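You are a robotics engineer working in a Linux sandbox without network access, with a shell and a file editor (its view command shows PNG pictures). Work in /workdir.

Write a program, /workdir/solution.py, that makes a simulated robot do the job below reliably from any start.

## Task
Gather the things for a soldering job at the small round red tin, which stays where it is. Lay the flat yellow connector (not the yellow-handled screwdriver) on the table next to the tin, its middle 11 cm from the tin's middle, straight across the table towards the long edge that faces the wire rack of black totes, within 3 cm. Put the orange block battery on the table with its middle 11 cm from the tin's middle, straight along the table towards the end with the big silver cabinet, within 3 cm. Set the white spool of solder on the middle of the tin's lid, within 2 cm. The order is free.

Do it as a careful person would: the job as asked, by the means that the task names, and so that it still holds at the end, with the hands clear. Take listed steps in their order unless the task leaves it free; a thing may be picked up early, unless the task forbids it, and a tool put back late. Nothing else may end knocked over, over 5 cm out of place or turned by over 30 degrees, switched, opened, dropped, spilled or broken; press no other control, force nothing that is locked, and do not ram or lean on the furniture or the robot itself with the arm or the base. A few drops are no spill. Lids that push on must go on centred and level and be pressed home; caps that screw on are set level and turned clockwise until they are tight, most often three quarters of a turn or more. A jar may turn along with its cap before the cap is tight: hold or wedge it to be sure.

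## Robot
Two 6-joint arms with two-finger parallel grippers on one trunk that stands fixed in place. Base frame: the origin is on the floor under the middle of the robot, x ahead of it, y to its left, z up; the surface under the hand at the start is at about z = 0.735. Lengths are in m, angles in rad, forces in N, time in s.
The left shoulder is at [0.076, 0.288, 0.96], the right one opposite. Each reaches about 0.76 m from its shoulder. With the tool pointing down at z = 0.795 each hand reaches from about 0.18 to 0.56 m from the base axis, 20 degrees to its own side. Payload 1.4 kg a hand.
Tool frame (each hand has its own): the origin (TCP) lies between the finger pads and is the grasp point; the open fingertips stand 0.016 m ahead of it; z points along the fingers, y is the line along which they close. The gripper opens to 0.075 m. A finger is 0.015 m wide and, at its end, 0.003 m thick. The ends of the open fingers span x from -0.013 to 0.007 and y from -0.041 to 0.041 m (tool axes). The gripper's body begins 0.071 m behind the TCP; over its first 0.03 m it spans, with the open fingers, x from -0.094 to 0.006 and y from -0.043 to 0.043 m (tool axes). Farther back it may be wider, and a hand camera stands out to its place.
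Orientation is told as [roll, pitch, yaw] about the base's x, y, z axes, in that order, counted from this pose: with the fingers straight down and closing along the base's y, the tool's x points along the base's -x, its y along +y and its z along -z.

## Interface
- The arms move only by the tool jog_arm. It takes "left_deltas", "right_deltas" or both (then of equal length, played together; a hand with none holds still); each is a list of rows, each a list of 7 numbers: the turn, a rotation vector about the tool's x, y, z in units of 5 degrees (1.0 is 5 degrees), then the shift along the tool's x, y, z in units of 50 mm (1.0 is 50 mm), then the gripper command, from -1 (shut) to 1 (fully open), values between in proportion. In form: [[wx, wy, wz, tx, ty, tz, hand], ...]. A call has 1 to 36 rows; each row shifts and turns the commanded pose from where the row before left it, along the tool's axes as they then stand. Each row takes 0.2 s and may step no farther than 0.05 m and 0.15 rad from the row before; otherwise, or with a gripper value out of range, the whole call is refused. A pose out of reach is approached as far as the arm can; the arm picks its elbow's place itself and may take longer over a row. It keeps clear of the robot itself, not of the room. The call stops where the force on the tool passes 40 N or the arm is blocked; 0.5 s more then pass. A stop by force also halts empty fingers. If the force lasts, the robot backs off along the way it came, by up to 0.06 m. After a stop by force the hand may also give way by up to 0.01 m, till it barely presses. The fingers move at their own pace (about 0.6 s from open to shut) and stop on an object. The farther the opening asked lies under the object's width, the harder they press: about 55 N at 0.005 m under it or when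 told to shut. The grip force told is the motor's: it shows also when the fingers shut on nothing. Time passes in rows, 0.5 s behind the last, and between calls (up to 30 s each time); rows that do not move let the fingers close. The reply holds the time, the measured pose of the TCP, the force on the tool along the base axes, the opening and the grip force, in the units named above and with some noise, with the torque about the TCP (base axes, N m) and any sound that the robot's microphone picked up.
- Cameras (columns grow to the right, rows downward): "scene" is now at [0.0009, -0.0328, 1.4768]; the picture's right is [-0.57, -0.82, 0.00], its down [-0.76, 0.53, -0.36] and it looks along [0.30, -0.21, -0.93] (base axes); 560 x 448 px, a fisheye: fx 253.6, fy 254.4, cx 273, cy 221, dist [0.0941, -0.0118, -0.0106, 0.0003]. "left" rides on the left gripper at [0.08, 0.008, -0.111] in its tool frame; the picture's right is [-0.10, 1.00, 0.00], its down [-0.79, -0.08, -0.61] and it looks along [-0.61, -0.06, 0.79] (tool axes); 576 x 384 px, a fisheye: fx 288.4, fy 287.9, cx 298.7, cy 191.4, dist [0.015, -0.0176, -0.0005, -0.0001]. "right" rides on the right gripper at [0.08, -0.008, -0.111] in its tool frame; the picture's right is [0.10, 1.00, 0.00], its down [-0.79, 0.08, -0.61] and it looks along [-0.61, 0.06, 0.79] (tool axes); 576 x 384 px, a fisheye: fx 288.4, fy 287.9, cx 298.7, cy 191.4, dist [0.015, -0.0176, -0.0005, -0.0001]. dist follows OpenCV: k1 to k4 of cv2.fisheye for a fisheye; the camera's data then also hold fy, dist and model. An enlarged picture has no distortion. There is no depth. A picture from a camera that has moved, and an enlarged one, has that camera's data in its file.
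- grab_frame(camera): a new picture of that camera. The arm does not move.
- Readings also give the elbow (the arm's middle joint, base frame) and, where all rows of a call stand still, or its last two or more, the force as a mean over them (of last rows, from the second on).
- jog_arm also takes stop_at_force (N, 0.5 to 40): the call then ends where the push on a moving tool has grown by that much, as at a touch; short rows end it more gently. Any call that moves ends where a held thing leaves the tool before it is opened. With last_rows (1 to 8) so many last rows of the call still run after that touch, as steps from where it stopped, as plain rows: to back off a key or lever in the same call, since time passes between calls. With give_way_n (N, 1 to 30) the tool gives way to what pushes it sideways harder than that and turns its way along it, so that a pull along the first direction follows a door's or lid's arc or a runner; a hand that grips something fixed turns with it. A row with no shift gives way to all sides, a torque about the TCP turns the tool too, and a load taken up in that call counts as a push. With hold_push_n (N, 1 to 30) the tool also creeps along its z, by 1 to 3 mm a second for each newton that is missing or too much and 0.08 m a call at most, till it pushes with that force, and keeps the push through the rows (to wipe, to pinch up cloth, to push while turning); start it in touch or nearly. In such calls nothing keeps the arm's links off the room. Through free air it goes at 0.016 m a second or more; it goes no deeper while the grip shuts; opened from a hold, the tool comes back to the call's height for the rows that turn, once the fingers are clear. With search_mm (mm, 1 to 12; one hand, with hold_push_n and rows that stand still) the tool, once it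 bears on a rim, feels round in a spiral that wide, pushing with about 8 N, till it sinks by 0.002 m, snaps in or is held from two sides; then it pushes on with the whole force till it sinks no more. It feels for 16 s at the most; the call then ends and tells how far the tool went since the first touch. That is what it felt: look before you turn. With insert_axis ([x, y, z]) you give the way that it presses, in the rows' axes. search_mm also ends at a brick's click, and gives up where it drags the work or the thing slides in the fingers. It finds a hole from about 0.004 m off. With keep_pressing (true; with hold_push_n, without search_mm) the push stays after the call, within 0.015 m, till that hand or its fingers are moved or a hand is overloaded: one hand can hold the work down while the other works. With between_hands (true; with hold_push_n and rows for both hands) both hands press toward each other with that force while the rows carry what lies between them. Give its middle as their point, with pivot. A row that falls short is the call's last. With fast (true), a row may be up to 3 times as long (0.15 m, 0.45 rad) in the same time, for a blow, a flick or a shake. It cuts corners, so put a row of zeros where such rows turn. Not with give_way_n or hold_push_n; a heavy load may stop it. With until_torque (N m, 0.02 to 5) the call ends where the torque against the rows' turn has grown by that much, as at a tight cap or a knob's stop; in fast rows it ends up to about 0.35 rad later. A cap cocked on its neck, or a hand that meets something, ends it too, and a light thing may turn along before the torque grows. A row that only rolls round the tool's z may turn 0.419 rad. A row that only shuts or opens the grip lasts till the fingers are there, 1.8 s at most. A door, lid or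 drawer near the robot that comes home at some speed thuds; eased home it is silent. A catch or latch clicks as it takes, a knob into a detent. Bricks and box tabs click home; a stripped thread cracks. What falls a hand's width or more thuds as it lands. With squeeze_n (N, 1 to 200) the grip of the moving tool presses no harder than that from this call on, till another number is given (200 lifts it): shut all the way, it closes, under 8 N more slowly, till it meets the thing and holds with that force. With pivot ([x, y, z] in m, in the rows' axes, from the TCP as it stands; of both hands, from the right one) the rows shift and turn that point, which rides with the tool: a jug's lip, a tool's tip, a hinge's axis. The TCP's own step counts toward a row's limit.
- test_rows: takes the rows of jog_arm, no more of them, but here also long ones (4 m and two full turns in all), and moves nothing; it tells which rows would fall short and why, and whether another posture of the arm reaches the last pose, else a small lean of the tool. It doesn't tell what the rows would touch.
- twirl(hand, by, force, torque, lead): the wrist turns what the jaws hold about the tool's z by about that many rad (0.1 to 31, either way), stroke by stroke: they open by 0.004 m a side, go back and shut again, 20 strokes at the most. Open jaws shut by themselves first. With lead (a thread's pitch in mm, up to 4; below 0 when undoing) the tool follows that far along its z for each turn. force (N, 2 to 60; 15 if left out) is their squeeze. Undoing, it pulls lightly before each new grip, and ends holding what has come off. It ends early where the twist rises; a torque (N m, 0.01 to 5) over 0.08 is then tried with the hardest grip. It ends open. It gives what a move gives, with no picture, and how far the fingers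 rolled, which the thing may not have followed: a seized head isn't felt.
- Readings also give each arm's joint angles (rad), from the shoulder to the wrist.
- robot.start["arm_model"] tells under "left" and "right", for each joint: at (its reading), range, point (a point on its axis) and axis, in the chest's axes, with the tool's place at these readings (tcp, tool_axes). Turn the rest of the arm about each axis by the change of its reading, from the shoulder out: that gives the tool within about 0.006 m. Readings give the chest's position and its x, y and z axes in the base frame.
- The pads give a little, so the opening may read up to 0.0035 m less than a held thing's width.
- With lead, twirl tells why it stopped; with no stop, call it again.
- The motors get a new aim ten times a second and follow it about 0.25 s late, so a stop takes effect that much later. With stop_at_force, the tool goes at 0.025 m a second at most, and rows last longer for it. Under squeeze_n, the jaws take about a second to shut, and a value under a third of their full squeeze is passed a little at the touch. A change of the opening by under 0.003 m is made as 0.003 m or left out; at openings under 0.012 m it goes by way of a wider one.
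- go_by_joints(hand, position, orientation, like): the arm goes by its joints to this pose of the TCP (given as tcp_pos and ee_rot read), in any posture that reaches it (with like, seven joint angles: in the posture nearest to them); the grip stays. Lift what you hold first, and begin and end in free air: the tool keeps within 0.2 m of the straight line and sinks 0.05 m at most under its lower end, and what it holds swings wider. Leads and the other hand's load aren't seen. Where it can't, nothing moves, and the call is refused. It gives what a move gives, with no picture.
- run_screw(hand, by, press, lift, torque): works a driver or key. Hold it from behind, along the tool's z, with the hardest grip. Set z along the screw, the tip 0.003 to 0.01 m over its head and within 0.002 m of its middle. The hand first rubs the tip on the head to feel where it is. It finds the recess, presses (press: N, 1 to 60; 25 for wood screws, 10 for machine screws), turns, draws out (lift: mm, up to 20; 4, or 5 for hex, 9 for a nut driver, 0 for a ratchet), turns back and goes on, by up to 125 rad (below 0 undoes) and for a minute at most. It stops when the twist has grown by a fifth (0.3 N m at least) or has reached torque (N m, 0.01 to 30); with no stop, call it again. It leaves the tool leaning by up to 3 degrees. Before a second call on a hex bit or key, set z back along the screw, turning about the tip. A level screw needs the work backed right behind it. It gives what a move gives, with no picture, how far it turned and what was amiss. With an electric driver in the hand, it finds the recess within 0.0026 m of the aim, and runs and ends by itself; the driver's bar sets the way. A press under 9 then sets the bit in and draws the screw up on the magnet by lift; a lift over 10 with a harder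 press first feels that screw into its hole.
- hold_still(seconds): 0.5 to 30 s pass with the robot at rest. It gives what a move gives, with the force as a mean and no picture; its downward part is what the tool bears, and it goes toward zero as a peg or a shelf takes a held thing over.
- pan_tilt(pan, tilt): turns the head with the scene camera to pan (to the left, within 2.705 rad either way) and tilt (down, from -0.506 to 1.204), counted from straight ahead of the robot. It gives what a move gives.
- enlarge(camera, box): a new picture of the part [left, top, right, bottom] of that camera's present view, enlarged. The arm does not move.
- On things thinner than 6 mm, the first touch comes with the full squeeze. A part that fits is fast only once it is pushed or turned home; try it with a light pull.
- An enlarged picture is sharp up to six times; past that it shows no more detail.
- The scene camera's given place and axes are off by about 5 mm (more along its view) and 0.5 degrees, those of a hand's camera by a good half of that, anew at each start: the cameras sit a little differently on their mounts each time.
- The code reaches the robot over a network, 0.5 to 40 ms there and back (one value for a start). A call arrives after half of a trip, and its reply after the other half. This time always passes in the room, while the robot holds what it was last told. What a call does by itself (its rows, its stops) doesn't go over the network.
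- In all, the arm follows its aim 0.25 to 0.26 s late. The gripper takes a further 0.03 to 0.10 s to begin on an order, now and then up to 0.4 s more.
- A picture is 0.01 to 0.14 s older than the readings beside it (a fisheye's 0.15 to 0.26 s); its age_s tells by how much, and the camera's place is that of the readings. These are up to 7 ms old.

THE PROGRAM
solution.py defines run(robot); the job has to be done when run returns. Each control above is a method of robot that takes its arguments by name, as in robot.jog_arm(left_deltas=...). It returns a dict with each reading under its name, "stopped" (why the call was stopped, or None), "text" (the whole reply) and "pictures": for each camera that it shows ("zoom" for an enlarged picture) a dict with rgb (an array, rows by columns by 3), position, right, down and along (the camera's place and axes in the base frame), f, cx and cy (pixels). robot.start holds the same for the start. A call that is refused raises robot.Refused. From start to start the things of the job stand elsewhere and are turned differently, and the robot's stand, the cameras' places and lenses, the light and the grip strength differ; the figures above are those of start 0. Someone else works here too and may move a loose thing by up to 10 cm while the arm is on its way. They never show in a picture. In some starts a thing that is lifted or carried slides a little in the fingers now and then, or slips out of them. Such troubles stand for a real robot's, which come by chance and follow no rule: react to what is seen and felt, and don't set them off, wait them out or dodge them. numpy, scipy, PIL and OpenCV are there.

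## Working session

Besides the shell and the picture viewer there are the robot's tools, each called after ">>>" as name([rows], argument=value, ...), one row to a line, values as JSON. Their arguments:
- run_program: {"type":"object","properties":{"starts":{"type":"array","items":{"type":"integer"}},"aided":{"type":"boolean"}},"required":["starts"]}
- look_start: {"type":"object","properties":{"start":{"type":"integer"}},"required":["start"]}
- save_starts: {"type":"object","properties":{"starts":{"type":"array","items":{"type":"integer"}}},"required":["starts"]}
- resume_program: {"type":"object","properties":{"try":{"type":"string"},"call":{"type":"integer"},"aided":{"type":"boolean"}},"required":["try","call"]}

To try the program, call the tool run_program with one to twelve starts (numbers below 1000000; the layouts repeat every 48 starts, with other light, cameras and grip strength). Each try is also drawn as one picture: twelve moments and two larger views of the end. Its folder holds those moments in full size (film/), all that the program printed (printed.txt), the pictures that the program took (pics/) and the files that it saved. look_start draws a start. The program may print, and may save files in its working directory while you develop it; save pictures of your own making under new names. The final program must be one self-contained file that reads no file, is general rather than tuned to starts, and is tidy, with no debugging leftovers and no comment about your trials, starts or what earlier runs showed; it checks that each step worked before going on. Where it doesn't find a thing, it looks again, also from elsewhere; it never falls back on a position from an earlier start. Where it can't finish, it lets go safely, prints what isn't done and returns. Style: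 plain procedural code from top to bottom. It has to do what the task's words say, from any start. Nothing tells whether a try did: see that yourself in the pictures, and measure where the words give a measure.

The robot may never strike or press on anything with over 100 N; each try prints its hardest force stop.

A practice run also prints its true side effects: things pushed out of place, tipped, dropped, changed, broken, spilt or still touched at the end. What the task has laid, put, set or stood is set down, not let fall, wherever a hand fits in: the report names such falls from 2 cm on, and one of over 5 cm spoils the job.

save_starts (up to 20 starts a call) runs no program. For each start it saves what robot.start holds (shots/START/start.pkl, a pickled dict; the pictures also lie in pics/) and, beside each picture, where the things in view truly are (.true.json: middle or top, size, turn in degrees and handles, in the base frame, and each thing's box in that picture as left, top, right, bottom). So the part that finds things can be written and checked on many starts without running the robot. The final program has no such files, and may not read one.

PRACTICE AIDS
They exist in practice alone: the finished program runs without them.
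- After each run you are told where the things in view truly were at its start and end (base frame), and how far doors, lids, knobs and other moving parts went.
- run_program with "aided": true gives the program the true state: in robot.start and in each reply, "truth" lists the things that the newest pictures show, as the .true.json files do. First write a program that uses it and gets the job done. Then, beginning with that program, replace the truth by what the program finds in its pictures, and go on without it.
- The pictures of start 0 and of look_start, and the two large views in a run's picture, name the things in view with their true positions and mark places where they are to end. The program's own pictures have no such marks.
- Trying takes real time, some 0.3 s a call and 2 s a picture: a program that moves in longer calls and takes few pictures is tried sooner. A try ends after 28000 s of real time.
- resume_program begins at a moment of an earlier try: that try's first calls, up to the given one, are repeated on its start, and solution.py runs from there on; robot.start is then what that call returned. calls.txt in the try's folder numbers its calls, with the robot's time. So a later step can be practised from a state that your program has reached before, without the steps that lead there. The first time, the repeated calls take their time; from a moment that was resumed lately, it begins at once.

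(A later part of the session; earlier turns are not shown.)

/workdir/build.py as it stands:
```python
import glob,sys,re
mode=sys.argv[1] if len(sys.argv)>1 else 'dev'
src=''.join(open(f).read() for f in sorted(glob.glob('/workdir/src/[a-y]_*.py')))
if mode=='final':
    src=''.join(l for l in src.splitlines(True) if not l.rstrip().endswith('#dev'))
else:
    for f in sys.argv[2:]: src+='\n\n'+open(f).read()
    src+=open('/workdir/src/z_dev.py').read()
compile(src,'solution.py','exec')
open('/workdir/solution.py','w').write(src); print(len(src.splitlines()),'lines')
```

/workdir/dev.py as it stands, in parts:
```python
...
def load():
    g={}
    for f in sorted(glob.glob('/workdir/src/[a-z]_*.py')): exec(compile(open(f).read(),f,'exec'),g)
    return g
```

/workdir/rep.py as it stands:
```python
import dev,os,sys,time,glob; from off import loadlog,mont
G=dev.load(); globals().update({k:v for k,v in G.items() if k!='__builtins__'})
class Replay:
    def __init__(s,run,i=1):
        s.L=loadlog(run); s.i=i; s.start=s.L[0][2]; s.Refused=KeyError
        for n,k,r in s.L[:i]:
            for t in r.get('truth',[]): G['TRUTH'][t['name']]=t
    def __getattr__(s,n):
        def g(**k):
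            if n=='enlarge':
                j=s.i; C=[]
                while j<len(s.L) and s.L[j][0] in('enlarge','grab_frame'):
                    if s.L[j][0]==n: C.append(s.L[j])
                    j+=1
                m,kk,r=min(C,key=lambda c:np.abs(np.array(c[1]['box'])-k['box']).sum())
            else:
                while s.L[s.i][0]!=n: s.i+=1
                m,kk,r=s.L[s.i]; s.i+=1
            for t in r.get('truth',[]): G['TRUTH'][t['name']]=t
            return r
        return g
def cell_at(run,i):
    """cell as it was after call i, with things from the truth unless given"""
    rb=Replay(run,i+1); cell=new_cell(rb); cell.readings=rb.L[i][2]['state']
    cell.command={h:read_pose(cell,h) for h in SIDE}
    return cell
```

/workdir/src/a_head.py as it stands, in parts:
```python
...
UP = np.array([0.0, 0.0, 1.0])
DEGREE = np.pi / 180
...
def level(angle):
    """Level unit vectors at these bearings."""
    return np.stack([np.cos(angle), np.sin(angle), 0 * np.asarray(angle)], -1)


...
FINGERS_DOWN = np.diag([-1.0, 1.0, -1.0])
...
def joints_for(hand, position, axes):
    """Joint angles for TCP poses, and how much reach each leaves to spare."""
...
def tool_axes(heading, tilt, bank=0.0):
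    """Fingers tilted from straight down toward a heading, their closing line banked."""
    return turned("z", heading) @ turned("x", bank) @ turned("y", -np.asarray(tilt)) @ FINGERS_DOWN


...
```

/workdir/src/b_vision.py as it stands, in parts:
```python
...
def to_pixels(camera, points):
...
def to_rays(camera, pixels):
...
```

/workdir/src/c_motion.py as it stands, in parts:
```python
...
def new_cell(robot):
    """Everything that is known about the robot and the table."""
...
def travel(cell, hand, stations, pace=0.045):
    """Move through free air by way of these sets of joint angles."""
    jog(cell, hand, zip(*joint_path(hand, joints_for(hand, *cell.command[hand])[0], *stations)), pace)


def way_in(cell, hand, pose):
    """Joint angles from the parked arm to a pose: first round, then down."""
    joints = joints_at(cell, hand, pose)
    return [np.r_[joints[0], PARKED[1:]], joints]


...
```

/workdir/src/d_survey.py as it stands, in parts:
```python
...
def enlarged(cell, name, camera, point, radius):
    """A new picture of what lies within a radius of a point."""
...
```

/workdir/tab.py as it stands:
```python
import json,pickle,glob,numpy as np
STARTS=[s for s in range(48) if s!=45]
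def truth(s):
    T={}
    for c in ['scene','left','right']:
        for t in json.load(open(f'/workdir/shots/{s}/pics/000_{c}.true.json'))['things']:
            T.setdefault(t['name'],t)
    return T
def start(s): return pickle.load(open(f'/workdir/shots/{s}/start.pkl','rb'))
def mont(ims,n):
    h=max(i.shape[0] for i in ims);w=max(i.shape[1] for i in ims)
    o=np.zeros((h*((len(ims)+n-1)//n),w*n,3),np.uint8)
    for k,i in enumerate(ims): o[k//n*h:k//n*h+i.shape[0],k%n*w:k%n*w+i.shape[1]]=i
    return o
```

```bash
cd /workdir && ls runs | tail -12 && grep -n "plan\|ease\|SETB\|STOP\|grip\|error" runs/020_start76/notes.txt | cut -c1-220 | sed -n 30,110p
```

```text
019_start54
019_start61
019_start63
019_start78
020_start54
020_start58
020_start60
020_start62
020_start69
020_start76
020_start77
020_start83
97:[113]    ease [-16.8  -5.4  17.2] [-1.   3.5 -0.4] lead [ 0.2 -0.5 -7.6] [-4.9 -2.4  1.2]
98:[114]    ease [3.3 1.9 4.3] [ 0.2 -0.9 -0.1] lead [ -3.1  -2.4 -11.9] [-3.4 -0.5  3. ]
99:[115]    ease [3.2 1.5 4.6] [ 0.2 -1.   0. ] lead [ -6.3  -3.9 -16.5] [5.9 3.  2.4]
100:[116]    ease [2.9 1.4 4.4] [ 0.2 -1.   0. ] lead [ -9.3  -5.3 -21. ] [4.3 2.4 2.1]
101:[117] STOP right None [-2.4 -0.9  3.9] [-12.   -6.5 -25.1]
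102:[118] SETBACK the right hand did not follow
111:[140] plan connector right cost 9.8 (place 1.0) [691.1 -34.6 755.7] head 2 tilt 48 bank 10 pad [-11.1  -0.    8. ] open 54 gaps [ 8.1  7.5 20.1] spare 3 -> [ 512.8 -111.   759.6] head 66 tilt 44 bank 10
113:[143]   error [-0.3  7.7  5.3] [ 0.1 -1.4  0.6]
114:[143] plan connector right cost 10.4 (place 1.0) [703.2 -38.5 755.3] head 9 tilt 51 bank 10 pad [0. 0. 8.] open 54 gaps [ 8.3 17.3 12.5] spare 2 -> [ 519.5 -102.4  758.5] head 64 tilt 47 bank 10
117:[146]   error [-2.   6.4  8.5] [ 0.3 -1.   0.6]
118:[147]    ease [-59.7 -19.5  73.9] [-2.9 10.3  0.6] lead [ 1.4 -2.2 -4.9] [-7.3 -2.4  0. ]
119:[148]    ease [1.1 0.8 1.1] [ 0.4 -0.1  0.2] lead [ 0.4 -3.  -6. ] [-8.6 -4.4  2.2]
122:[150]   error [-4.3  5.3  7.2] [-0.5 -0.9  0.4]
123:[150]    ease [-23.   -6.3  27.2] [-1.7  5.  -0.8] lead [ 0.4 -3.1 -6.1] [-2.1 -1.1  1.4]
124:[151]    ease [ 1.2 -0.3  3.8] [ 0.  -0.  -0.3] lead [-0.8 -2.8 -9.9] [ 0.  -0.2  1.8]
125:[152]    ease [ 0.1 -0.5 -0.3] [ 0.   0.1 -0.2] lead [-0.9 -2.2 -9.7] [-1.3  0.   2.6]
126:[152]    ease [-14.3  -4.6  16.5] [-1.1  3.7 -0.2] lead [-0.9 -2.2 -9.7] [-1.3  0.   2.6]
127:[153]    ease [ 1.8 -0.3  2.7] [ 0.1 -0.3  0.2] lead [ -2.6  -1.9 -12.4] [-9.4 -2.2  4.6]
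128:[154]    ease [2.2 0.4 3.5] [ 0.1 -0.7  0.2] lead [ -4.8  -2.3 -15.9] [-4.9 -2.1  3.5]
129:[155]    ease [1.7 2.1 3.9] [ 0.1 -0.7  0.3] lead [ -6.5  -4.4 -19.8] [4.2 1.2 1.7]
130:[156]    ease [1.8 0.8 3.1] [ 0.1 -0.7  0.1] lead [ -8.2  -5.1 -22.8] [-4.3 -1.6  3.7]
131:[157] STOP right None [1.6 1.1 2.4] [-10.4  -5.5 -26.2]
132:[158] SETBACK the right hand did not follow
141:[180] plan connector right cost 9.7 (place 0.7) [685.7 -34.  755.7] head 10 tilt 48 bank 0 pad [-16.6   0.    8. ] open 54 gaps [ 8.3 10.4 23.8] spare 2 -> [ 506.  -113.5  755.7] head 64 tilt 48 bank 0
143:[183]   error [-1.7  5.9  8.1] [ 0.3 -0.8  1.4]
144:[183] plan connector right cost 11.7 (place 0.9) [680.8 -33.3 755.7] head 9 tilt 48 bank 10 pad [-22.2   0.    8. ] open 54 gaps [ 8.   7.3 20.1] spare 11 -> [ 502.6 -116.7  760.3] head 64 tilt 44 bank 10
145:[184]    ease [-57.9 -10.4  80.9] [-9.5  7.1  5.3] lead [ 0.1 -0.5 -5.6] [-4.6 -1.9 -0.2]
146:[185]    ease [-1.7 -0.  -2.6] [-0.5  1.  -0.2] lead [ 1.8 -0.5 -3. ] [-5.9 -1.5  1.5]
147:[186]    ease [ 2.1  0.6 -3.7] [ 0.3 -0.2 -0. ] lead [-0.3 -1.1  0.7] [ 4.6  2.  -0.4]
148:[187]    ease [-1.6 -1.  -9.2] [ 0.   0.5 -0.1] lead [ 1.2 -0.1  9.8] [-1.  -0.6 -1.1]
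149:[188]    ease [-1.4 -0.6 -2.7] [-0.1  0.6 -0.1] lead [ 2.6  0.5 12.5] [ 6.1  2.9 -1.1]
152:[190]   error [-4.   4.1  6.9] [-0.2 -0.5  1.4]
153:[190]    ease [-24.1  -9.8  24.3] [-2.   5.7  0.4] lead [ 2.6  0.5 12.6] [ 5.1  2.  -2. ]
154:[191]    ease [ 2.   0.2 19.6] [ 0.7 -1.3  0.1] lead [ 0.6  0.3 -7. ] [-14.4  -5.4   2.8]
155:[192]    ease [1.6 0.7 0.1] [ 0.3 -0.5  0.2] lead [-1.  -0.5 -7.1] [-9.2 -3.7  1.4]
156:[192]    ease [-15.3  -4.5  17.7] [-0.8  3.   0.2] lead [-1.  -0.5 -7.1] [-9.2 -3.7  1.4]
157:[193]    ease [0.7 2.  6.1] [ 0.1 -0.2 -0.1] lead [ -1.7  -2.5 -13.3] [-11.3  -3.8   4.1]
158:[194]    ease [3.6 1.8 6.3] [ 0.4 -1.  -0.1] lead [ -5.2  -4.3 -19.6] [5.9 1.1 1.2]
159:[195] STOP right None [-12.8  -5.4   4. ] [ -9.8  -5.7 -24.5]
160:[196] SETBACK the right hand did not follow
169:[218] plan connector right cost 10.3 (place 0.7) [680.4 -32.7 755.7] head 10 tilt 48 bank 0 pad [-22.2  -0.    8. ] open 54 gaps [10.2  8.  23.8] spare 6 -> [ 501.9 -117.   755.7] head 64 tilt 48 bank 0
171:[221]   error [-1.6  5.8  7.8] [ 0.4 -0.8  1.4]
172:[221] plan connector right cost 11.0 (place 0.7) [680.9 -33.2 755.7] head 9 tilt 48 bank 0 pad [-22.2   0.    8. ] open 54 gaps [ 9.9  7.7 23.8] spare 2 -> [ 501.9 -117.   755.7] head 64 tilt 48 bank 0
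173:[222]    ease [-58.3 -12.3  77.1] [-1.2  9.   3.4] lead [ 1.1 -1.3 -2.5] [-3.1 -1.6  0.2]
174:[223]    ease [-2.1  0.1  2.4] [ 0.1  0.7 -0.2] lead [ 3.2 -1.4 -4.9] [-7.2 -4.2  0.3]
177:[225]   error [-4.7  4.7  7.2] [ 0.4 -0.6  1.3]
178:[225]    ease [-26.6  -4.6  30.4] [-0.6  5.8 -0.1] lead [ 3.2 -1.5 -5. ] [-7.  -3.1  0.8]
179:[226]    ease [1.1 1.1 2.9] [ 0.6 -0.5 -0.3] lead [ 2.1 -2.6 -7.9] [-4.5 -1.9  1.7]
180:[227]    ease [ 2.3  0.7 -1.4] [ 0.4 -0.4 -0.4] lead [-0.2 -3.4 -6.4] [-10.   -4.4   1.7]
181:[227]    ease [-12.9  -0.9  16.4] [-0.2  3.1 -0.3] lead [-0.2 -3.4 -6.4] [-10.   -4.4   1.7]
182:[228]    ease [5.7 2.  9.6] [ 0.5 -1.7  0.1] lead [ -6.3  -5.5 -16.1] [3.7 2.3 0.7]
183:[229]    ease [ 0.3 -0.6  0.4] [-0.3  0.1  0. ] lead [ -6.9  -5.  -16.5] [-7.  -1.6  4.4]
186:[231]    ease [2.6 0.3 4.6] [-0.  -0.5  0.1] lead [ -9.2  -5.9 -20.7] [2.7 2.5 2.3]
187:[232] STOP right None [-5.6 -3.8  4. ] [-11.7  -6.7 -25.2]
188:[233] SETBACK the right hand did not follow
197:[256] plan connector right cost 10.8 (place 0.7) [685.5 -34.2 755.7] head 10 tilt 48 bank 0 pad [-16.7  -0.    8. ] open 54 gaps [ 9.2 10.4 23.8] spare 2 -> [ 506.1 -113.5  755.7] head 64 tilt 48 bank 0
199:[259]   error [-1.6  5.8  7.5] [ 0.3 -0.9  1.4]
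200:[259] plan connector right cost 12.8 (place 1.1) [685.9 -34.9 755.3] head 9 tilt 51 bank 0 pad [-16.7  -0.    8. ] open 54 gaps [ 7.5  8.6 16.1] spare 8 -> [ 506.4 -112.9  759.6] head 64 tilt 47 bank 0
201:[260]    ease [-59.  -13.2  82.8] [-1.5 10.5  2.9] lead [-0.8 -1.8 -6.3] [-4.9 -2.9 -0.7]
202:[261]    ease [-2.6 -0.8 -0.9] [-0.1  1.2 -0.1] lead [ 1.8 -1.1 -5.4] [-10.9  -5.2   1. ]
203:[262]    ease [ 1.2  0.7 -1.2] [0.3 0.  0. ] lead [ 0.6 -1.8 -4.2] [3.  1.1 0. ]
206:[264]   error [-2.   4.7  5.9] [ 0.  -0.6  1.1]
207:[264]    ease [-20.9  -3.8  24.5] [-0.8  5.4 -0.7] lead [ 0.6 -1.8 -4. ] [3.2 1.1 1.1]
208:[265]    ease [0.1 0.8 2.5] [ 0.3 -0.4 -0.5] lead [ 0.4 -2.6 -6.5] [4.6 2.6 0.1]
209:[265]    ease [-18.   -2.2  19.5] [-0.3  3.3 -0.5] lead [ 0.4 -2.6 -6.5] [4.6 2.6 0.1]
210:[266]    ease [-0.7  0.2  5.1] [ 0.3 -0.2  0.2] lead [  1.1  -2.9 -11.5] [-6.3 -2.8  4.2]
211:[267]    ease [3.6 1.6 6.2] [ 0.4 -0.6  0.3] lead [ -2.5  -4.5 -17.7] [-6.5 -2.8  3. ]
212:[268] STOP right None [-10.3  -4.5   4.5] [ -7.6  -6.5 -24. ]
213:[269] SETBACK the right hand did not follow
222:[291] plan connector right cost 14.0 (place 0.9) [691.2 -35.7 755.7] head 10 tilt 48 bank 10 pad [-11.1   0.    8. ] open 54 gaps [ 6.5  8.4 20.1] spare 5 -> [ 511.3 -109.6  759.6] head 64 tilt 44 bank 10
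224:[294]   error [-1.3  4.3  9.1] [ 0.6 -0.7  1.1]
225:[294] plan connector right cost 14.9 (place 1.0) [691.5 -36.  755.7] head 8 tilt 48 bank 10 pad [-11.1  -0.    8. ] open 54 gaps [ 6.2  7.6 20.1] spare 2 -> [ 511.3 -109.6  759.6] head 64 tilt 44 bank 10
226:[295]    ease [-57.7 -16.   81.3] [-2.6  8.3  3.2] lead [ 0.7 -2.  -5.5] [-6.3 -2.4 -0.3]
227:[296]    ease [ 1.8 -0.2  2.3] [0.6 0.2 0.2] lead [-1.  -1.8 -7.8] [4.8 2.4 1.1]
230:[298]   error [-4.6  4.1  7.9] [ 0.3 -0.4  1.1]
231:[298]    ease [-22.4  -6.6  28.9] [-1.3  5.3 -0.2] lead [-0.8 -1.7 -7.4] [-1.3  0.1  2. ]
232:[299]    ease [-0.9 -1.1 -0.2] [ 0.2  0.5 -0.6] lead [ 0.1 -0.6 -7.2] [-11.6  -3.9   2.7]
233:[299]    ease [-15.6  -5.5  17.4] [-0.9  3.9 -0.5] lead [ 0.1 -0.6 -7.2] [-11.6  -3.9   2.7]
234:[300]    ease [7.9 1.9 9.9] [ 0.9 -2.3  0. ] lead [ -8.2  -2.7 -17.1] [ 4.9  2.6 -1.2]
235:[301] STOP right None [ 7.8  2.8 -0.4] [-13.6  -4.5 -23.4]
236:[302] SETBACK the right hand did not follow
```

```bash
cd /workdir && cat t20.py lg.py | head -80; python - <<'E'
import json,glob
t=json.load(open(glob.glob('shots/6/pics/*scene*.true.json')[0])) if glob.glob('shots/6/pics/*scene*.true.json') else None
print(glob.glob('shots/6/*'), glob.glob('shots/6/pics/*'))
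print(t)
E
```

```text
from rep import *
import tab,sys,pickle
rows=[]
for run in sys.argv[1:]:
    f=f'runs/{run}/pair.pkl'
    s=int(run.split('start')[1])
    if not os.path.exists(f):
        rb=Replay('runs/'+run); cell=new_cell(rb)
        L=rb.L; i=[i for i,(n,k,r) in enumerate(L) if n=='pan_tilt'][0]; rb.i=i; cell.readings=L[i-1][2]['state']; cell.command={h:read_pose(cell,h) for h in SIDE}
        survey(cell,['tin']); ahead=bearing_of(cell.things['tin'].middle); cell.home_pan=ahead-np.copysign(.6,ahead); cell.toward_rack=find_rack(cell)
        survey(cell,SIZE); keep={}; old=G['clutter_heights']
        def spy(cell,feet,top,other):
            keep.update(feet=feet,top=top,other=other); return old(cell,feet,top,other)
        G['clutter_heights']=spy; map_clutter(cell); G['clutter_heights']=old
        cell.robot=None; pickle.dump((vars(cell),keep),open(f,'wb'))
    v,keep=pickle.load(open(f,'rb')); cell=SimpleNamespace(**v); top,other=keep['top'],keep['other']
    T=tab.truth(s%48); c=cell.things['connector']; tc=np.array(T['thermocouple connector']['centre']); y=np.radians(T['thermocouple connector']['yaw']+90)
    off=c.middle-(tc-0.0045*level(y)); st=np.array(T['stepper motor']['centre'])+off
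    free = top["seen"] & other["seen"] & ~behind_robot(cell, top); bare=bare_table(top,free,cell.things['tin'])
    H=stereo_heights(top,other,grown(bare,-8)); al=aligned(top,other,grown(bare,-8))
    px=to_pixels(top,st).astype(int); cut=np.s_[px[1]-70:px[1]+70,px[0]-70:px[0]+70]
    hc=cv2.applyColorMap(np.clip(H[cut]/0.08*255,0,255).astype(np.uint8),cv2.COLORMAP_TURBO)[...,::-1]
    rows.append(np.vstack([np.clip(top['rgb'][cut]*1.5,0,255).astype(np.uint8),np.clip(al[cut]*1.5,0,255).astype(np.uint8),hc]))
    tops=cell.clutter.tops; near=tops[np.abs(tops-st)[:,:2].max(1)<.03]
    print(run,'offset',off*1000,'max',(near[:,2].max()-TABLE)*1000,'median',(np.median(near[:,2])-TABLE)*1000,len(near),'mean off',(near.mean(0)-st)[:2]*1000,'baseline',apart(top['position'],other['position'])*1000)
cv2.imwrite('pics/a.jpg',cv2.resize(np.hstack(rows),None,fx=2,fy=2,interpolation=cv2.INTER_NEAREST)[...,::-1])
import pickle,numpy as np,sys
np.set_printoptions(precision=3,suppress=True,linewidth=200)
run,hand,a,b=sys.argv[1],sys.argv[2],int(sys.argv[3]),int(sys.argv[4])
L=pickle.load(open(f'runs/{run}/log.pkl','rb'))
for i in range(a,b+1):
    n,k,r=L[i]
    if hand+'_tcp_pos' not in r: continue
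    kk=' '.join(f"{a}={len(b) if a.endswith('deltas') else np.round(b,3) if isinstance(b,list) else b}" for a,b in k.items() if a!='like')
    print(i,n,kk[:90],'|',r['t'],r[hand+'_tcp_pos'],r[hand+'_ee_rot'],r[hand+'_joint angles'],r[hand+'_force'],r[hand+'_grip_width'],(r.get('stopped') or '')[:50])
['shots/6/start.pkl', 'shots/6/pics'] ['shots/6/pics/000_scene.png', 'shots/6/pics/000_left.json', 'shots/6/pics/000_left.png', 'shots/6/pics/000_scene.json', 'shots/6/pics/000_scene.true.json', 'shots/6/pics/000_right.true.json', 'shots/6/pics/000_right.png', 'shots/6/pics/000_left.true.json', 'shots/6/pics/000_right.json']
{'time_s': 0.0, 'things': [{'name': 'thermocouple connector', 'centre': [0.713, -0.055, 0.746], 'size': [0.026, 0.083, 0.022], 'yaw': -104.0, 'tilt': 0, 'foot_top_z': [0.735, 0.757], 'box': [260, 210, 269, 226]}, {'name': 'work table', 'top': [0.59, -0.2, 0.735], 'size': [2.1, 0.45], 'yaw': -90.0, 'box': [3, 180, 582, 375]}, {'name': 'block battery', 'centre': [0.372, 0.074, 0.759], 'size': [0.026, 0.017, 0.048], 'yaw': 117.0, 'tilt': 0, 'foot_top_z': [0.735, 0.783], 'box': [229, 293, 241, 306]}, {'name': 'solder spool', 'centre': [0.214, -0.178, 0.75], 'size': [0.058, 0.058, 0.031], 'yaw': 102.0, 'tilt': 0, 'foot_top_z': [0.735, 0.766], 'box': [314, 328, 337, 350]}, {'name': 'flux tin lid', 'centre': [0.41, -0.1, 0.788], 'size': [0.055, 0.054, 0.012], 'yaw': -90.0, 'tilt': 0, 'foot_top_z': [0.782, 0.794], 'box': [280, 270, 297, 287]}, {'name': 'motor connector', 'centre': [0.525, -0.314, 0.745], 'size': [0.062, 0.052, 0.02], 'yaw': -90.0, 'tilt': 0, 'foot_top_z': [0.735, 0.755], 'box': [331, 242, 351, 257]}, {'name': 'flux tin', 'centre': [0.41, -0.1, 0.763], 'size': [0.05, 0.05, 0.056], 'yaw': -90.0, 'tilt': 0, 'foot_top_z': [0.735, 0.791], 'box': [280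, 282, 296, 293]}, {'name': 'rubber grommet', 'centre': [0.379, 0.275, 0.738], 'size': [0.022, 0.022, 0.006], 'yaw': -90.0, 'tilt': 0, 'foot_top_z': [0.735, 0.741]}, {'name': 'splice connector', 'centre': [0.325, 0.32, 0.74], 'size': [0.018, 0.012, 0.011], 'yaw': -70.0, 'tilt': 0, 'foot_top_z': [0.735, 0.746]}, {'name': 'data plug', 'centre': [0.526, 0.235, 0.739], 'size': [0.014, 0.038, 0.008], 'yaw': -90.0, 'tilt': 0, 'foot_top_z': [0.735, 0.743]}, {'name': 'usb cable', 'centre': [0.461, 0.325, 0.737], 'corners': [[0.655, 0.127, 0.738], [0.412, 0.577, 0.738], [0.412, 0.577, 0.738], [0.655, 0.127, 0.738]], 'top_z': 0.738, 'box': [126, 270, 193, 312]}, {'name': 'power adapter', 'centre': [0.606, 0.052, 0.749], 'size': [0.078, 0.042, 0.028], 'yaw': 60.0, 'tilt': 0, 'foot_top_z': [0.735, 0.763], 'box': [230, 232, 249, 246]}, {'name': 'screwdriver', 'centre': [0.639, -0.403, 0.747], 'size': [0.175, 0.029, 0.025], 'yaw': -160.0, 'tilt': 1, 'foot_top_z': [0.733, 0.761]}, {'name': 'stepper motor', 'centre': [0.63, -0.055, 0.764], 'size': [0.035, 0.035, 0.058], 'yaw': -80.0, 'tilt': 0, 'foot_top_z': [0.735, 0.793], 'box': [261, 225, 273, 239]}, {'name': 'usb plug', 'centre': [0.658, 0.11, 0.738], 'size': [0.034, 0.014, 0.007], 'yaw': -80.0, 'tilt': 0, 'foot_top_z': [0.735, 0.742]}, {'name': 'laptop lid', 'centre': [0.408, 0.467, 0.871], 'handles': [[0.373, 0.468, 0.984]], 'moves': 'turns', 'axis': [-0.05, -1.0, 0.0], 'pivot': [0.444, 0.465, 0.758], 'now': 107.0, 'shut_open': [0.0, 135.0], 'box': [51, 264, 171, 292]}]}
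```

```bash
cd /workdir && sed -n 225,236p runs/020_start76/calls.txt | cut -c1-150; cat > solution.py <<'E'
def run(robot):
    r = robot.hold_still(seconds=1)
    print(r['text'][:900])
    robot.grab_frame(camera='right')
    robot.pan_tilt(pan=0.0, tilt=0.85)
    robot.enlarge(camera='scene', box=[230,170,330,260])
E
```

```text
225 340.3 s jog_arm
226 341.0 s jog_arm
227 342.4 s jog_arm
228 343.3 s jog_arm
229 344.3 s hold_still
230 344.4 s enlarge
231 345.3 s jog_arm
232 346.1 s go_by_joints
233 348.2 s jog_arm
234 351.2 s jog_arm
235 358.9 s jog_arm
236 360.1 s jog_arm
```

>>> resume_program(try="020_start76", call=232, aided=true)

```text
start 76: the program ran to its end; ended at 349 s after 4 calls; force stops 0; side effects: none; picture: runs/021_start76/film.png
truly, at the start (base frame, m): thermocouple connector middle [0.712, -0.041, 0.746], turned -104.0 degrees; work table top [0.59, -0.2, 0.735], turned -90.0 degrees; block battery middle [0.494, 0.051, 0.759], turned 32.0 degrees; solder spool middle [0.274, -0.194, 0.75], turned 74.0 degrees; flux tin lid middle [0.41, -0.1, 0.788], turned -90.0 degrees; flux tin middle [0.41, -0.1, 0.763], turned -90.0 degrees; rubber grommet middle [0.379, 0.275, 0.738], turned -90.0 degrees; splice connector middle [0.325, 0.32, 0.74], turned -70.0 degrees; motor connector middle [0.525, -0.314, 0.745], turned -90.0 degrees; data plug middle [0.526, 0.235, 0.739], turned -90.0 degrees; usb cable middle [0.461, 0.325, 0.737]; power adapter middle [0.606, 0.052, 0.749], turned 60.0 degrees; laptop lid middle [0.408, 0.467, 0.871], turned to 107.0 degrees (shut 0.0, open 135.0); stepper motor middle [0.63, -0.055, 0.764], turned -80.0 degrees; usb plug middle [0.658, 0.11, 0.738], turned -80.0 degrees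; blower rotor middle [0.225, 0.442, 1.144], turned to 0.0 degrees (shut 0.0, open 360.0)
truly, at the end (base frame, m): thermocouple connector middle [0.712, -0.041, 0.746], turned -104.0 degrees; work table top [0.59, -0.2, 0.735], turned -90.0 degrees; block battery middle [0.413, -0.21, 0.759], turned 32.0 degrees; solder spool middle [0.274, -0.194, 0.75], turned 74.0 degrees; flux tin lid middle [0.41, -0.1, 0.788], turned -90.0 degrees; stepper motor middle [0.631, -0.055, 0.764], turned -80.0 degrees; power adapter middle [0.606, 0.052, 0.749], turned 60.0 degrees; usb plug middle [0.658, 0.11, 0.738], turned -80.0 degrees; flux tin middle [0.41, -0.1, 0.763], turned -90.0 degrees; motor connector middle [0.525, -0.314, 0.745], turned -90.0 degrees; screwdriver middle [0.639, -0.403, 0.747], turned -160.0 degrees; blower rotor middle [0.225, 0.442, 1.144], turned to 0.0 degrees (shut 0.0, open 360.0); usb cable middle [0.461, 0.325, 0.737]; rubber grommet middle [0.379, 0.275, 0.738], turned -90.0 degrees
truly, parts that move: laptop lid turns from 0 (shut) to 135 (open) degrees: 107 at the start, 107 to 107 on the way, 107 at the end; blower rotor turns from 0 (shut) to 360 (open) degrees: 0 at the start, 0 to 0 on the way, 0 at the end; carton lid turns from 0 (shut) to 150 (open) degrees: -0 at the start, -0 to -0 on the way, -0 at the end
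t: 347.6
left_tcp_pos: [0.5227, 0.2999, 1.3917]
left_ee_rot: [3.139, -1.248, -3.138]
left_force: [0.9, 0.3, -0.9]
left_mean force: [0.03, 0.11, -0.24]
left_ft_torque: [0.03, 0.0, 0.02]
left_grip_width: 0.075
left_grasp_force: 0.1
left_joint angles: [0.002, -0.051, 0.0, 1.304, -0.005, 1.574, -0.002]
left_elbow: [0.0668, 0.3, 1.2237]
right_tcp_pos: [0.6866, -0.0372, 0.756]
right_ee_rot: [-0.005, -0.845, 0.136]
right_force: [2.1, 1.0, -0.4]
right_mean force: [1.03, 0.36, 0.33]
right_ft_torque: [-0.01, -0.01, 0.01]
right_grip_width: 0.0539
right_grasp_force: 0.1
right_joint angles: [0.44, 1.501, 0.0, 0.426, 0.394, 1.801, 0.206]
right_elbow: [0.316, -0.1789, 0.9789]
chest position: [0.0001, 0.0001, 0.96]
chest axes: [[1.0, 0.0, 0.0], [0.0, 1.0, 0.0], [0.0, 0.0, 1.0]]
head pan, tilt: [0.367, 0.85]
```

```bash
cd /workdir && cat > /tmp/side.py <<'E'
def run(robot):
    cell = new_cell(robot)
    pose = np.array([0.60, 0.14, 0.86]), tool_axes(-1.35, 0.45)
    print(joints_for('left', *pose))
    travel(cell, 'left', way_in(cell, 'left', pose))
    cell.readings = robot.hold_still(seconds=1)
    print(cell.readings['right_tcp_pos'], cell.readings['right_ee_rot'])
    v = robot.grab_frame(camera='left')['pictures']['left']
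    enlarged(cell, 'left', v, np.array([0.63, -0.05, 0.78]), 0.1)
    robot.grab_frame(camera='right')
E
python build.py final && cat /tmp/side.py >> solution.py
```

```text
1505 lines
```

>>> resume_program(try="020_start76", call=231)

```text
start 76: the program ran to its end; ended at 356 s after 6 calls; force stops 0; side effects: none; picture: runs/022_start76/film.png
truly, at the start (base frame, m): thermocouple connector middle [0.712, -0.041, 0.746], turned -104.0 degrees; work table top [0.59, -0.2, 0.735], turned -90.0 degrees; block battery middle [0.494, 0.051, 0.759], turned 32.0 degrees; solder spool middle [0.274, -0.194, 0.75], turned 74.0 degrees; flux tin lid middle [0.41, -0.1, 0.788], turned -90.0 degrees; flux tin middle [0.41, -0.1, 0.763], turned -90.0 degrees; rubber grommet middle [0.379, 0.275, 0.738], turned -90.0 degrees; splice connector middle [0.325, 0.32, 0.74], turned -70.0 degrees; motor connector middle [0.525, -0.314, 0.745], turned -90.0 degrees; data plug middle [0.526, 0.235, 0.739], turned -90.0 degrees; usb cable middle [0.461, 0.325, 0.737]; power adapter middle [0.606, 0.052, 0.749], turned 60.0 degrees; laptop lid middle [0.408, 0.467, 0.871], turned to 107.0 degrees (shut 0.0, open 135.0); stepper motor middle [0.63, -0.055, 0.764], turned -80.0 degrees; usb plug middle [0.658, 0.11, 0.738], turned -80.0 degrees; blower rotor middle [0.225, 0.442, 1.144], turned to 0.0 degrees (shut 0.0, open 360.0)
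truly, at the end (base frame, m): thermocouple connector middle [0.712, -0.041, 0.746], turned -104.0 degrees; work table top [0.59, -0.2, 0.735], turned -90.0 degrees; block battery middle [0.413, -0.21, 0.759], turned 32.0 degrees; solder spool middle [0.274, -0.194, 0.75], turned 74.0 degrees; flux tin lid middle [0.41, -0.1, 0.788], turned -90.0 degrees; stepper motor middle [0.631, -0.055, 0.764], turned -80.0 degrees; power adapter middle [0.606, 0.052, 0.749], turned 60.0 degrees; usb plug middle [0.658, 0.11, 0.738], turned -80.0 degrees; data plug middle [0.526, 0.235, 0.739], turned -90.0 degrees; usb cable middle [0.461, 0.325, 0.737]; flux tin middle [0.41, -0.1, 0.763], turned -90.0 degrees; motor connector middle [0.525, -0.314, 0.745], turned -90.0 degrees; laptop middle [0.563, 0.458, 0.744], turned -93.0 degrees; screwdriver middle [0.639, -0.403, 0.747], turned -160.0 degrees; laptop lid middle [0.408, 0.467, 0.871], turned to 107.0 degrees (shut 0.0, open 135.0)
truly, parts that move: laptop lid turns from 0 (shut) to 135 (open) degrees: 107 at the start, 107 to 107 on the way, 107 at the end; blower rotor turns from 0 (shut) to 360 (open) degrees: 0 at the start, 0 to 0 on the way, 0 at the end; carton lid turns from 0 (shut) to 150 (open) degrees: -0 at the start, -0 to -0 on the way, -0 at the end
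(array([ 0.23589751,  1.30189453,  0.        ,  0.24017101,  1.38964505,
        1.16974306, -1.07129145]), np.float64(-0.01546259927789817))
[0.6858, -0.0381, 0.7537] [-0.005, -0.845, 0.138]
```

```bash
cd /workdir && ls runs/022_start76/pics | tail -8
```

```text
265_left.json
265_left.png
266_zoom.json
266_zoom.png
267_right.json
267_right.png
```

View /workdir/runs/022_start76/pics/266_zoom.png

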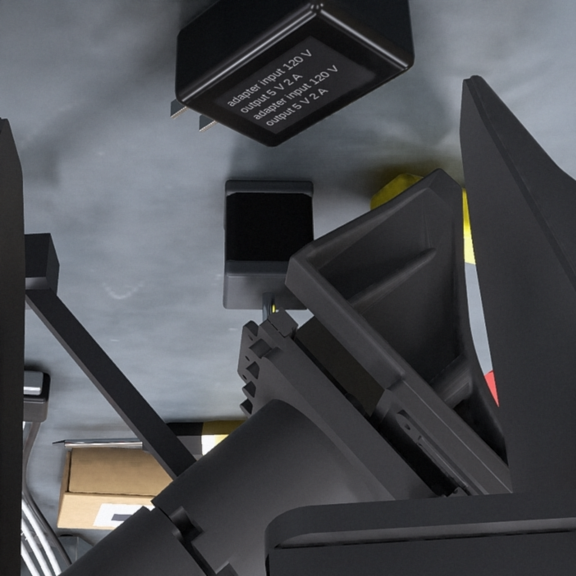

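View /workdir/runs/022_start76/pics/267_right.png

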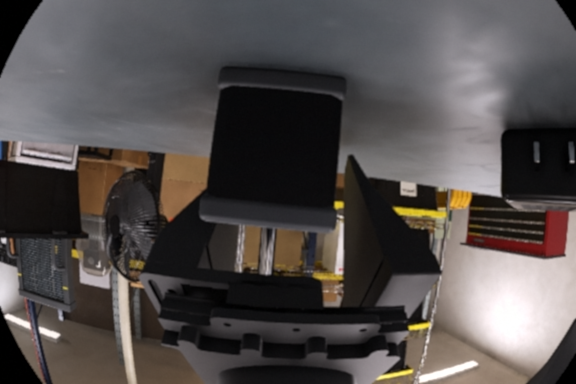

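```bash
cd /workdir && cat > /tmp/p.py <<'E'
import json,cv2,numpy as np
exec(''.join(open(f'src/{f}.py').read() for f in ('a_head','b_vision')))
np.set_printoptions(precision=4,suppress=True)
c=json.load(open('runs/022_start76/pics/267_right.json')); print({k:v for k,v in c.items()})
im=cv2.imread('runs/022_start76/pics/267_right.png')
big=cv2.resize(np.clip((im/255.)**.5*255,0,255).astype(np.uint8)[40:384,120:460],None,fx=3,fy=3,interpolation=cv2.INTER_CUBIC)
cv2.imwrite('pics/a.jpg',big)
E
python /tmp/p.py
```

```text
{'position': [0.5511, -0.064, 0.768], 'right': [-0.1964, 0.9774, -0.0775], 'down': [0.0544, 0.0898, 0.9944], 'along': [0.979, 0.191, -0.0708], 'f': 288.4, 'cx': 298.7, 'cy': 191.4, 'fy': 287.9, 'dist': [0.015, -0.0176, -0.0005, -0.0001], 'model': 'fisheye', 'age_s': 0.205}
```

View /workdir/pics/a.jpg

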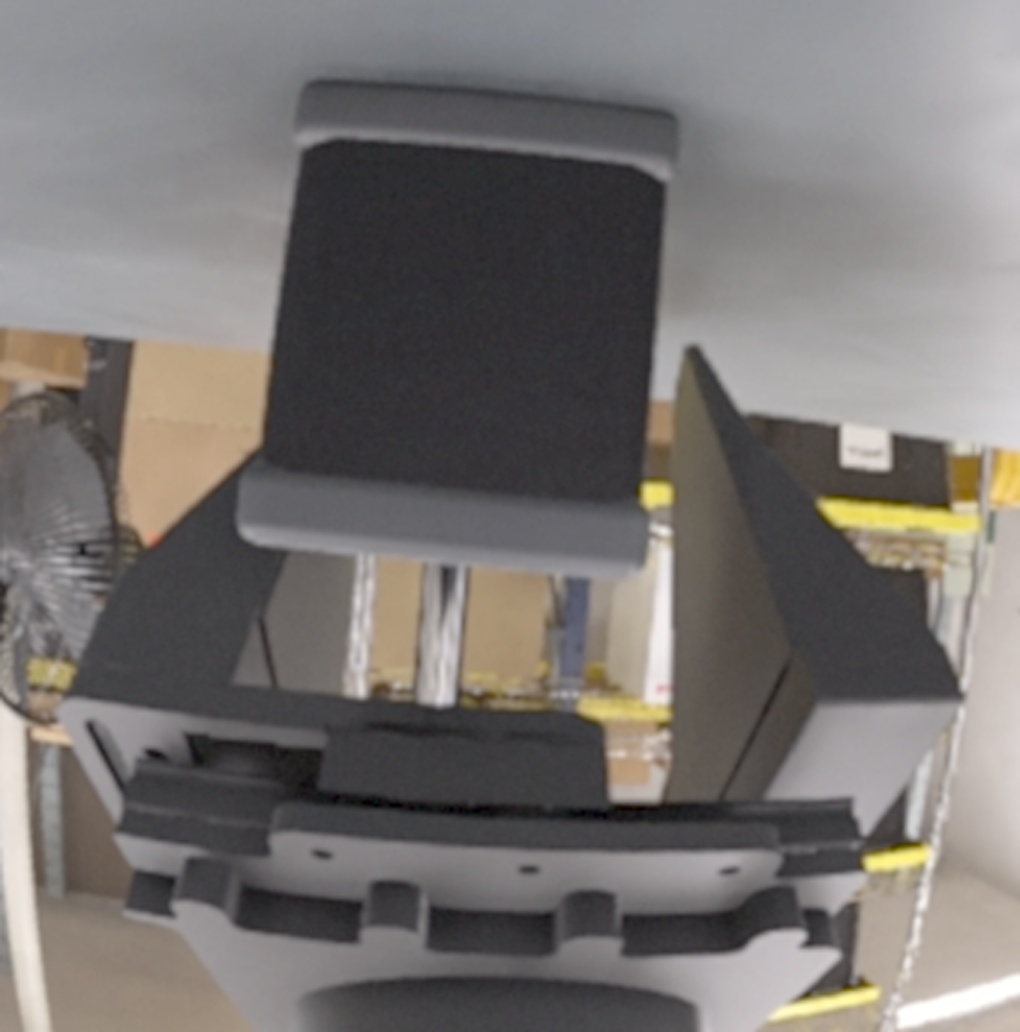

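```bash
cd /workdir && cat >> /tmp/p.py <<'E'
cam={k:(np.array(v) if isinstance(v,list) and k!='dist' else v) for k,v in c.items()}
p=np.array([0.6858,-0.0381,0.7537]); R=Rotation.from_euler('xyz',[-0.005,-0.845,0.138]).as_matrix()@FINGERS_DOWN
eye=(cam['position']-p)@R; print('eye',eye)
def o(u,v): return np.array([120+(u+.5)/3-.5,40+(v+.5)/3-.5])
for n,px in dict(rack=o(440,706),rackend=o(598,718),fbase=o(815,700),fout=o(960,695),tip=o(693,345),slider=o(460,735),slider2=o(460,795),railf=o(520,815),railb=o(520,845)).items():
    r=to_rays(cam,px)@R
    print(n,[(x,(eye+r*(x-eye[0])/r[0])*1000) for x in (0.006,)], 'at z=-.066',(eye+r*(-.066-eye[2])/r[2])*1000)
# camera from stepper
from scipy.optimize import least_squares
S=np.array([0.631,-0.055,0]); a=level(10*DEGREE); b=level(100*DEGREE)
pts=[(S-.0175*a-.0165*b+.735*UP,o(310,80)),(S-.0175*a+.0165*b+.735*UP,o(675,112)),(S+.793*UP,o(436,706))]
for P,px in pts: print(to_pixels(cam,P),px)
for P,px in pts:
    r=to_rays(cam,px); d=P-cam['position']; print('miss',(d-r*(d@r))*1000, 'dist',d@r)
r0,r1=to_rays(cam,pts[0][1]),to_rays(cam,pts[1][1]); print('angle',np.arccos(r0@r1),'elev',np.arcsin(r0[2])/DEGREE,np.arcsin(r1[2])/DEGREE, np.arcsin(to_rays(cam,pts[2][1])[2])/DEGREE, 'top',np.arcsin(to_rays(cam,o(440,560))[2])/DEGREE)
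E
python /tmp/p.py
```

```text
{'position': [0.5511, -0.064, 0.768], 'right': [-0.1964, 0.9774, -0.0775], 'down': [0.0544, 0.0898, 0.9944], 'along': [0.979, 0.191, -0.0708], 'f': 288.4, 'cx': 298.7, 'cy': 191.4, 'fy': 287.9, 'dist': [0.015, -0.0176, -0.0005, -0.0001], 'model': 'fisheye', 'age_s': 0.205}
eye [ 0.0802 -0.0077 -0.1119]
rack [(0.006, array([  6.    , -10.5734, -59.1313]))] at z=-.066 [ 15.659  -10.1974 -66.    ]
rackend [(0.006, array([  6.    ,   5.9124, -59.4345]))] at z=-.066 [ 15.2859   4.2114 -66.    ]
fbase [(0.006, array([  6.    ,  30.8865, -56.3387]))] at z=-.066 [ 18.9033  24.1813 -66.    ]
fout [(0.006, array([  6.    ,  50.4629, -55.8768]))] at z=-.066 [ 19.4088  39.9584 -66.    ]
tip [(0.006, array([ 6.    , 27.3629, 20.5584]))] at z=-.066 [ 54.4984   4.463  -66.    ]
slider [(0.006, array([  6.    ,  -8.2896, -62.585 ]))] at z=-.066 [ 11.1385  -8.2477 -66.    ]
slider2 [(0.006, array([  6.    ,  -7.8868, -69.6492]))] at z=-.066 [ -0.4087  -7.9043 -66.    ]
railf [(0.006, array([  6.    ,  -2.0863, -71.4734]))] at z=-.066 [ -4.0459  -1.3287 -66.    ]
railb [(0.006, array([  6.    ,  -2.0434, -74.7419]))] at z=-.066 [-11.4557  -0.717  -66.    ]
[215.5891  68.4916] [223.      66.3333]
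[350.7189  77.0699] [344.6667  77.    ]
[267.6452 296.7391] [265. 275.]
miss [ 0.1382 -1.7487  0.711 ] dist 0.07406472566085691
miss [-0.5061  1.3807 -0.0534] dist 0.07180710623686132
miss [-1.5135  1.0109  6.0885] dist 0.08396206195166857
angle 0.4105529388481567 elev -27.074949532140625 -27.311011904439425 13.0169210129441 top 3.3757168081702624
```

```bash
cd /workdir && python build.py dev >/dev/null; grep -n "plan\|ease\|SETB\|STOP\|grip\|saw\|unseen" runs/020_start54/notes.txt | cut -c1-200 | sed -n 22,75p
```

```text
68:[72]    ease [  6.5 -12.4  49.2] [-2.5 -2.  -1.7] lead [1.7 0.2 3.9] [ 3.9  2.2 -0.7]
69:[73]    ease [ 3.  -0.7  7.4] [-0.1 -1.8  0.3] lead [-1.3  0.9 -3.5] [-0.4  0.7  0.4]
70:[74]    ease [-2.3 -0.6 -2.6] [0.1 0.3 0.3] lead [ 1.1  1.5 -0.9] [-3.6 -1.5  2. ]
71:[74]    ease [-2.3 -0.6 19.4] [0.1 0.3 0.3] lead [ 1.1  1.5 -0.9] [-3.6 -1.5  2. ]
72:[75]    ease [1.7 0.6 2.4] [0.1 0.3 0.3] lead [-0.6  1.  -3.4] [-1.7 -0.4  1.8]
73:[76]    ease [ 0.6  0.7 -1.4] [ 0.3 -0.2 -0. ] lead [-1.2  0.3 -2. ] [0.9 0.1 0.2]
94:[112] plan connector right cost 5.5 (place 1.0) [692.9 -35.8 755.7] head 3 tilt 48 bank 10 pad [-11.1  -0.    8. ] open 54 gaps [20.6 15.4 20.1] spare 2 -> [517.7 -99.9 759.6] head 66 tilt 44 bank 
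95:[115]   saw connector (0.38, 'colour', array([-4.1, 12.2, 14.6,  3.4, -2.8,  2.1,  0.8, -2.5,  1.3]))
96:[115]   saw connector (0.42, 'colour', array([-4.9, 13.2, 13.9,  3.2, -3.1,  2. ,  1. , -2.3,  1.3]))
97:[115]   unseen connector in sight
98:[117]   saw connector (0.38, 'colour', array([-4.5, 12.4, 14.7,  3.4, -2.9,  2.2,  0.9, -2.1,  1.4]))
99:[117]   saw connector (0.42, 'colour', array([-3.4, 12.6, 14.7,  3.3, -2.7,  2.2,  1.2, -2.3,  1.4]))
100:[117]   unseen connector in sight
101:[117] SETBACK the connector is not where it was
110:[140] plan connector right cost 7.1 (place 0.9) [682.1 -34.1 755.7] head 11 tilt 48 bank 0 pad [-22.2  -0.    8. ] open 54 gaps [16.4 10.7 23.8] spare 5 -> [ 507.  -106.1  755.7] head 64 tilt 48 b
111:[143]   saw connector (0.34, 'colour', array([-4.6, 11.6, 14.3,  3.4, -2.9,  2.2,  1. , -2.4,  1.3]))
112:[143]   saw connector (0.38, 'colour', array([-4.7, 12. , 13.9,  3.1, -3. ,  2.3,  1. , -2.5,  1.4]))
113:[143]   unseen connector in sight
114:[145]   saw connector (0.34, 'colour', array([-5. , 11.5, 14.5,  3.5, -2.9,  2.2,  1. , -2.2,  1.3]))
115:[145]   saw connector (0.38, 'colour', array([-5.2, 12.1, 14. ,  3.2, -3.2,  2.3,  1.5, -2. ,  1.5]))
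116:[145]   unseen connector in sight
117:[145] SETBACK the connector is not where it was
126:[168] plan connector right cost 6.7 (place 1.0) [692.8 -35.8 755.7] head 3 tilt 48 bank 10 pad [-11.1  -0.    8. ] open 54 gaps [25.6 12.8 20.1] spare 2 -> [517.9 -99.9 759.6] head 66 tilt 44 bank
127:[171]   saw connector (0.39, 'colour', array([-4.6, 12.3, 14.6,  3.4, -2.8,  2.1,  0.9, -2.5,  1.3]))
128:[171]   saw connector (0.4, 'colour', array([-5.7, 12.9, 13.4,  3.1, -3.3,  2.2,  1.2, -2.6,  1.7]))
129:[171]   unseen connector in sight
130:[173]   saw connector (0.39, 'colour', array([-4.5, 12.2, 14.7,  3.4, -2.8,  2.1,  0.9, -2.5,  1.3]))
131:[173]   saw connector (0.39, 'colour', array([-5.1, 12.4, 13.9,  3.2, -3.1,  2.2,  1. , -2.7,  1.5]))
132:[173]   unseen connector in sight
133:[173] SETBACK the connector is not where it was
142:[196] plan connector right cost 7.5 (place 1.0) [692.9 -35.8 755.7] head 3 tilt 48 bank 10 pad [-11.1   0.    8. ] open 54 gaps [25.6 12.2 20.1] spare 2 -> [ 517.8 -100.2  759.6] head 66 tilt 44 b
143:[199]   saw connector (0.4, 'colour', array([-3.9, 11.7, 14.9,  3.5, -2.9,  2. ,  0.8, -2.4,  1.3]))
144:[199]   saw connector (0.4, 'colour', array([-5.3, 12.6, 13.6,  3.2, -3.5,  2.2,  1.1, -1.9,  1.8]))
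145:[199]   unseen connector in sight
146:[201]   saw connector (0.4, 'colour', array([-3.8, 11.7, 14.7,  3.4, -2.9,  2. ,  0.8, -2.4,  1.4]))
147:[201]   saw connector (0.41, 'colour', array([-4.6, 12.7, 13.7,  3.1, -3.3,  2.2,  1.4, -2.1,  1.8]))
148:[201]   unseen connector in sight
149:[201] SETBACK the connector is not where it was
158:[224] plan connector right cost 8.4 (place 0.9) [682.1 -34.2 755.7] head 11 tilt 48 bank 0 pad [-22.2  -0.    8. ] open 54 gaps [25.8 10.7 23.8] spare 5 -> [ 510.9 -109.2  755.7] head 74 tilt 48 b
159:[227]   saw connector (0.36, 'colour', array([-4.5, 12.8, 13.8,  3.2, -2.9,  1.9,  0.9, -2. ,  1. ]))
160:[227]   saw connector (0.45, 'colour', array([-5.8, 11.9, 12.6,  3.2, -3.4,  2.2,  1.3, -2.4,  1.7]))
161:[227]   unseen connector in sight
162:[229]   saw connector (0.36, 'colour', array([-4.8, 11.4, 14. ,  3.5, -2.9,  2.2,  1. , -2.1,  1.3]))
163:[229]   saw connector (0.44, 'colour', array([-4. , 11.8, 14.1,  3.4, -2.8,  2.3,  1.5, -1.8,  1.4]))
164:[229]   unseen connector in sight
165:[229] SETBACK the connector is not where it was
174:[252] plan connector right cost 9.6 (place 1.0) [692.8 -35.8 755.7] head 3 tilt 48 bank 10 pad [-11.1   0.    8. ] open 54 gaps [18.3 12.7 20.1] spare 2 -> [ 517.7 -100.2  759.6] head 66 tilt 44 b
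175:[255]   saw connector (0.41, 'colour', array([-4. , 11.7, 14.6,  3.4, -2.8,  2. ,  0.8, -2.4,  1.3]))
176:[255]   saw connector (0.46, 'colour', array([-5.4, 14.4, 12.8,  2.8, -3.5,  1.7,  1.2, -2. ,  1.4]))
178:[255] plan connector right cost 11.4 (place 1.0) [688.4 -37.1 755.3] head 4 tilt 51 bank 10 pad [-16.6   0.    8. ] open 54 gaps [16.7 10.7 12.5] spare 2 -> [ 514.1 -104.6  759.6] head 66 tilt 47 
179:[258]   saw connector (0.52, 'colour', array([-2.7, -0.6, -0.1,  0.3, -0.3,  0. ,  0.5,  0.3, -0.1]))
180:[258]   saw connector (0.55, 'colour', array([-2.3, -0.9,  0.6,  0.3, -0.1,  0. ,  0.5,  0.1, -0.3]))
182:[259]    ease [-58.7 -16.2  66.2] [-1.6 10.3  0.5] lead [ 0.7 -2.8  0.3] [-2.6 -0.5 -0.7]
183:[260]    ease [2.  0.9 9.4] [ 0.7 -0.3 -0.6] lead [-1.3 -3.8 -9. ] [6.3 2.6 1. ]
```

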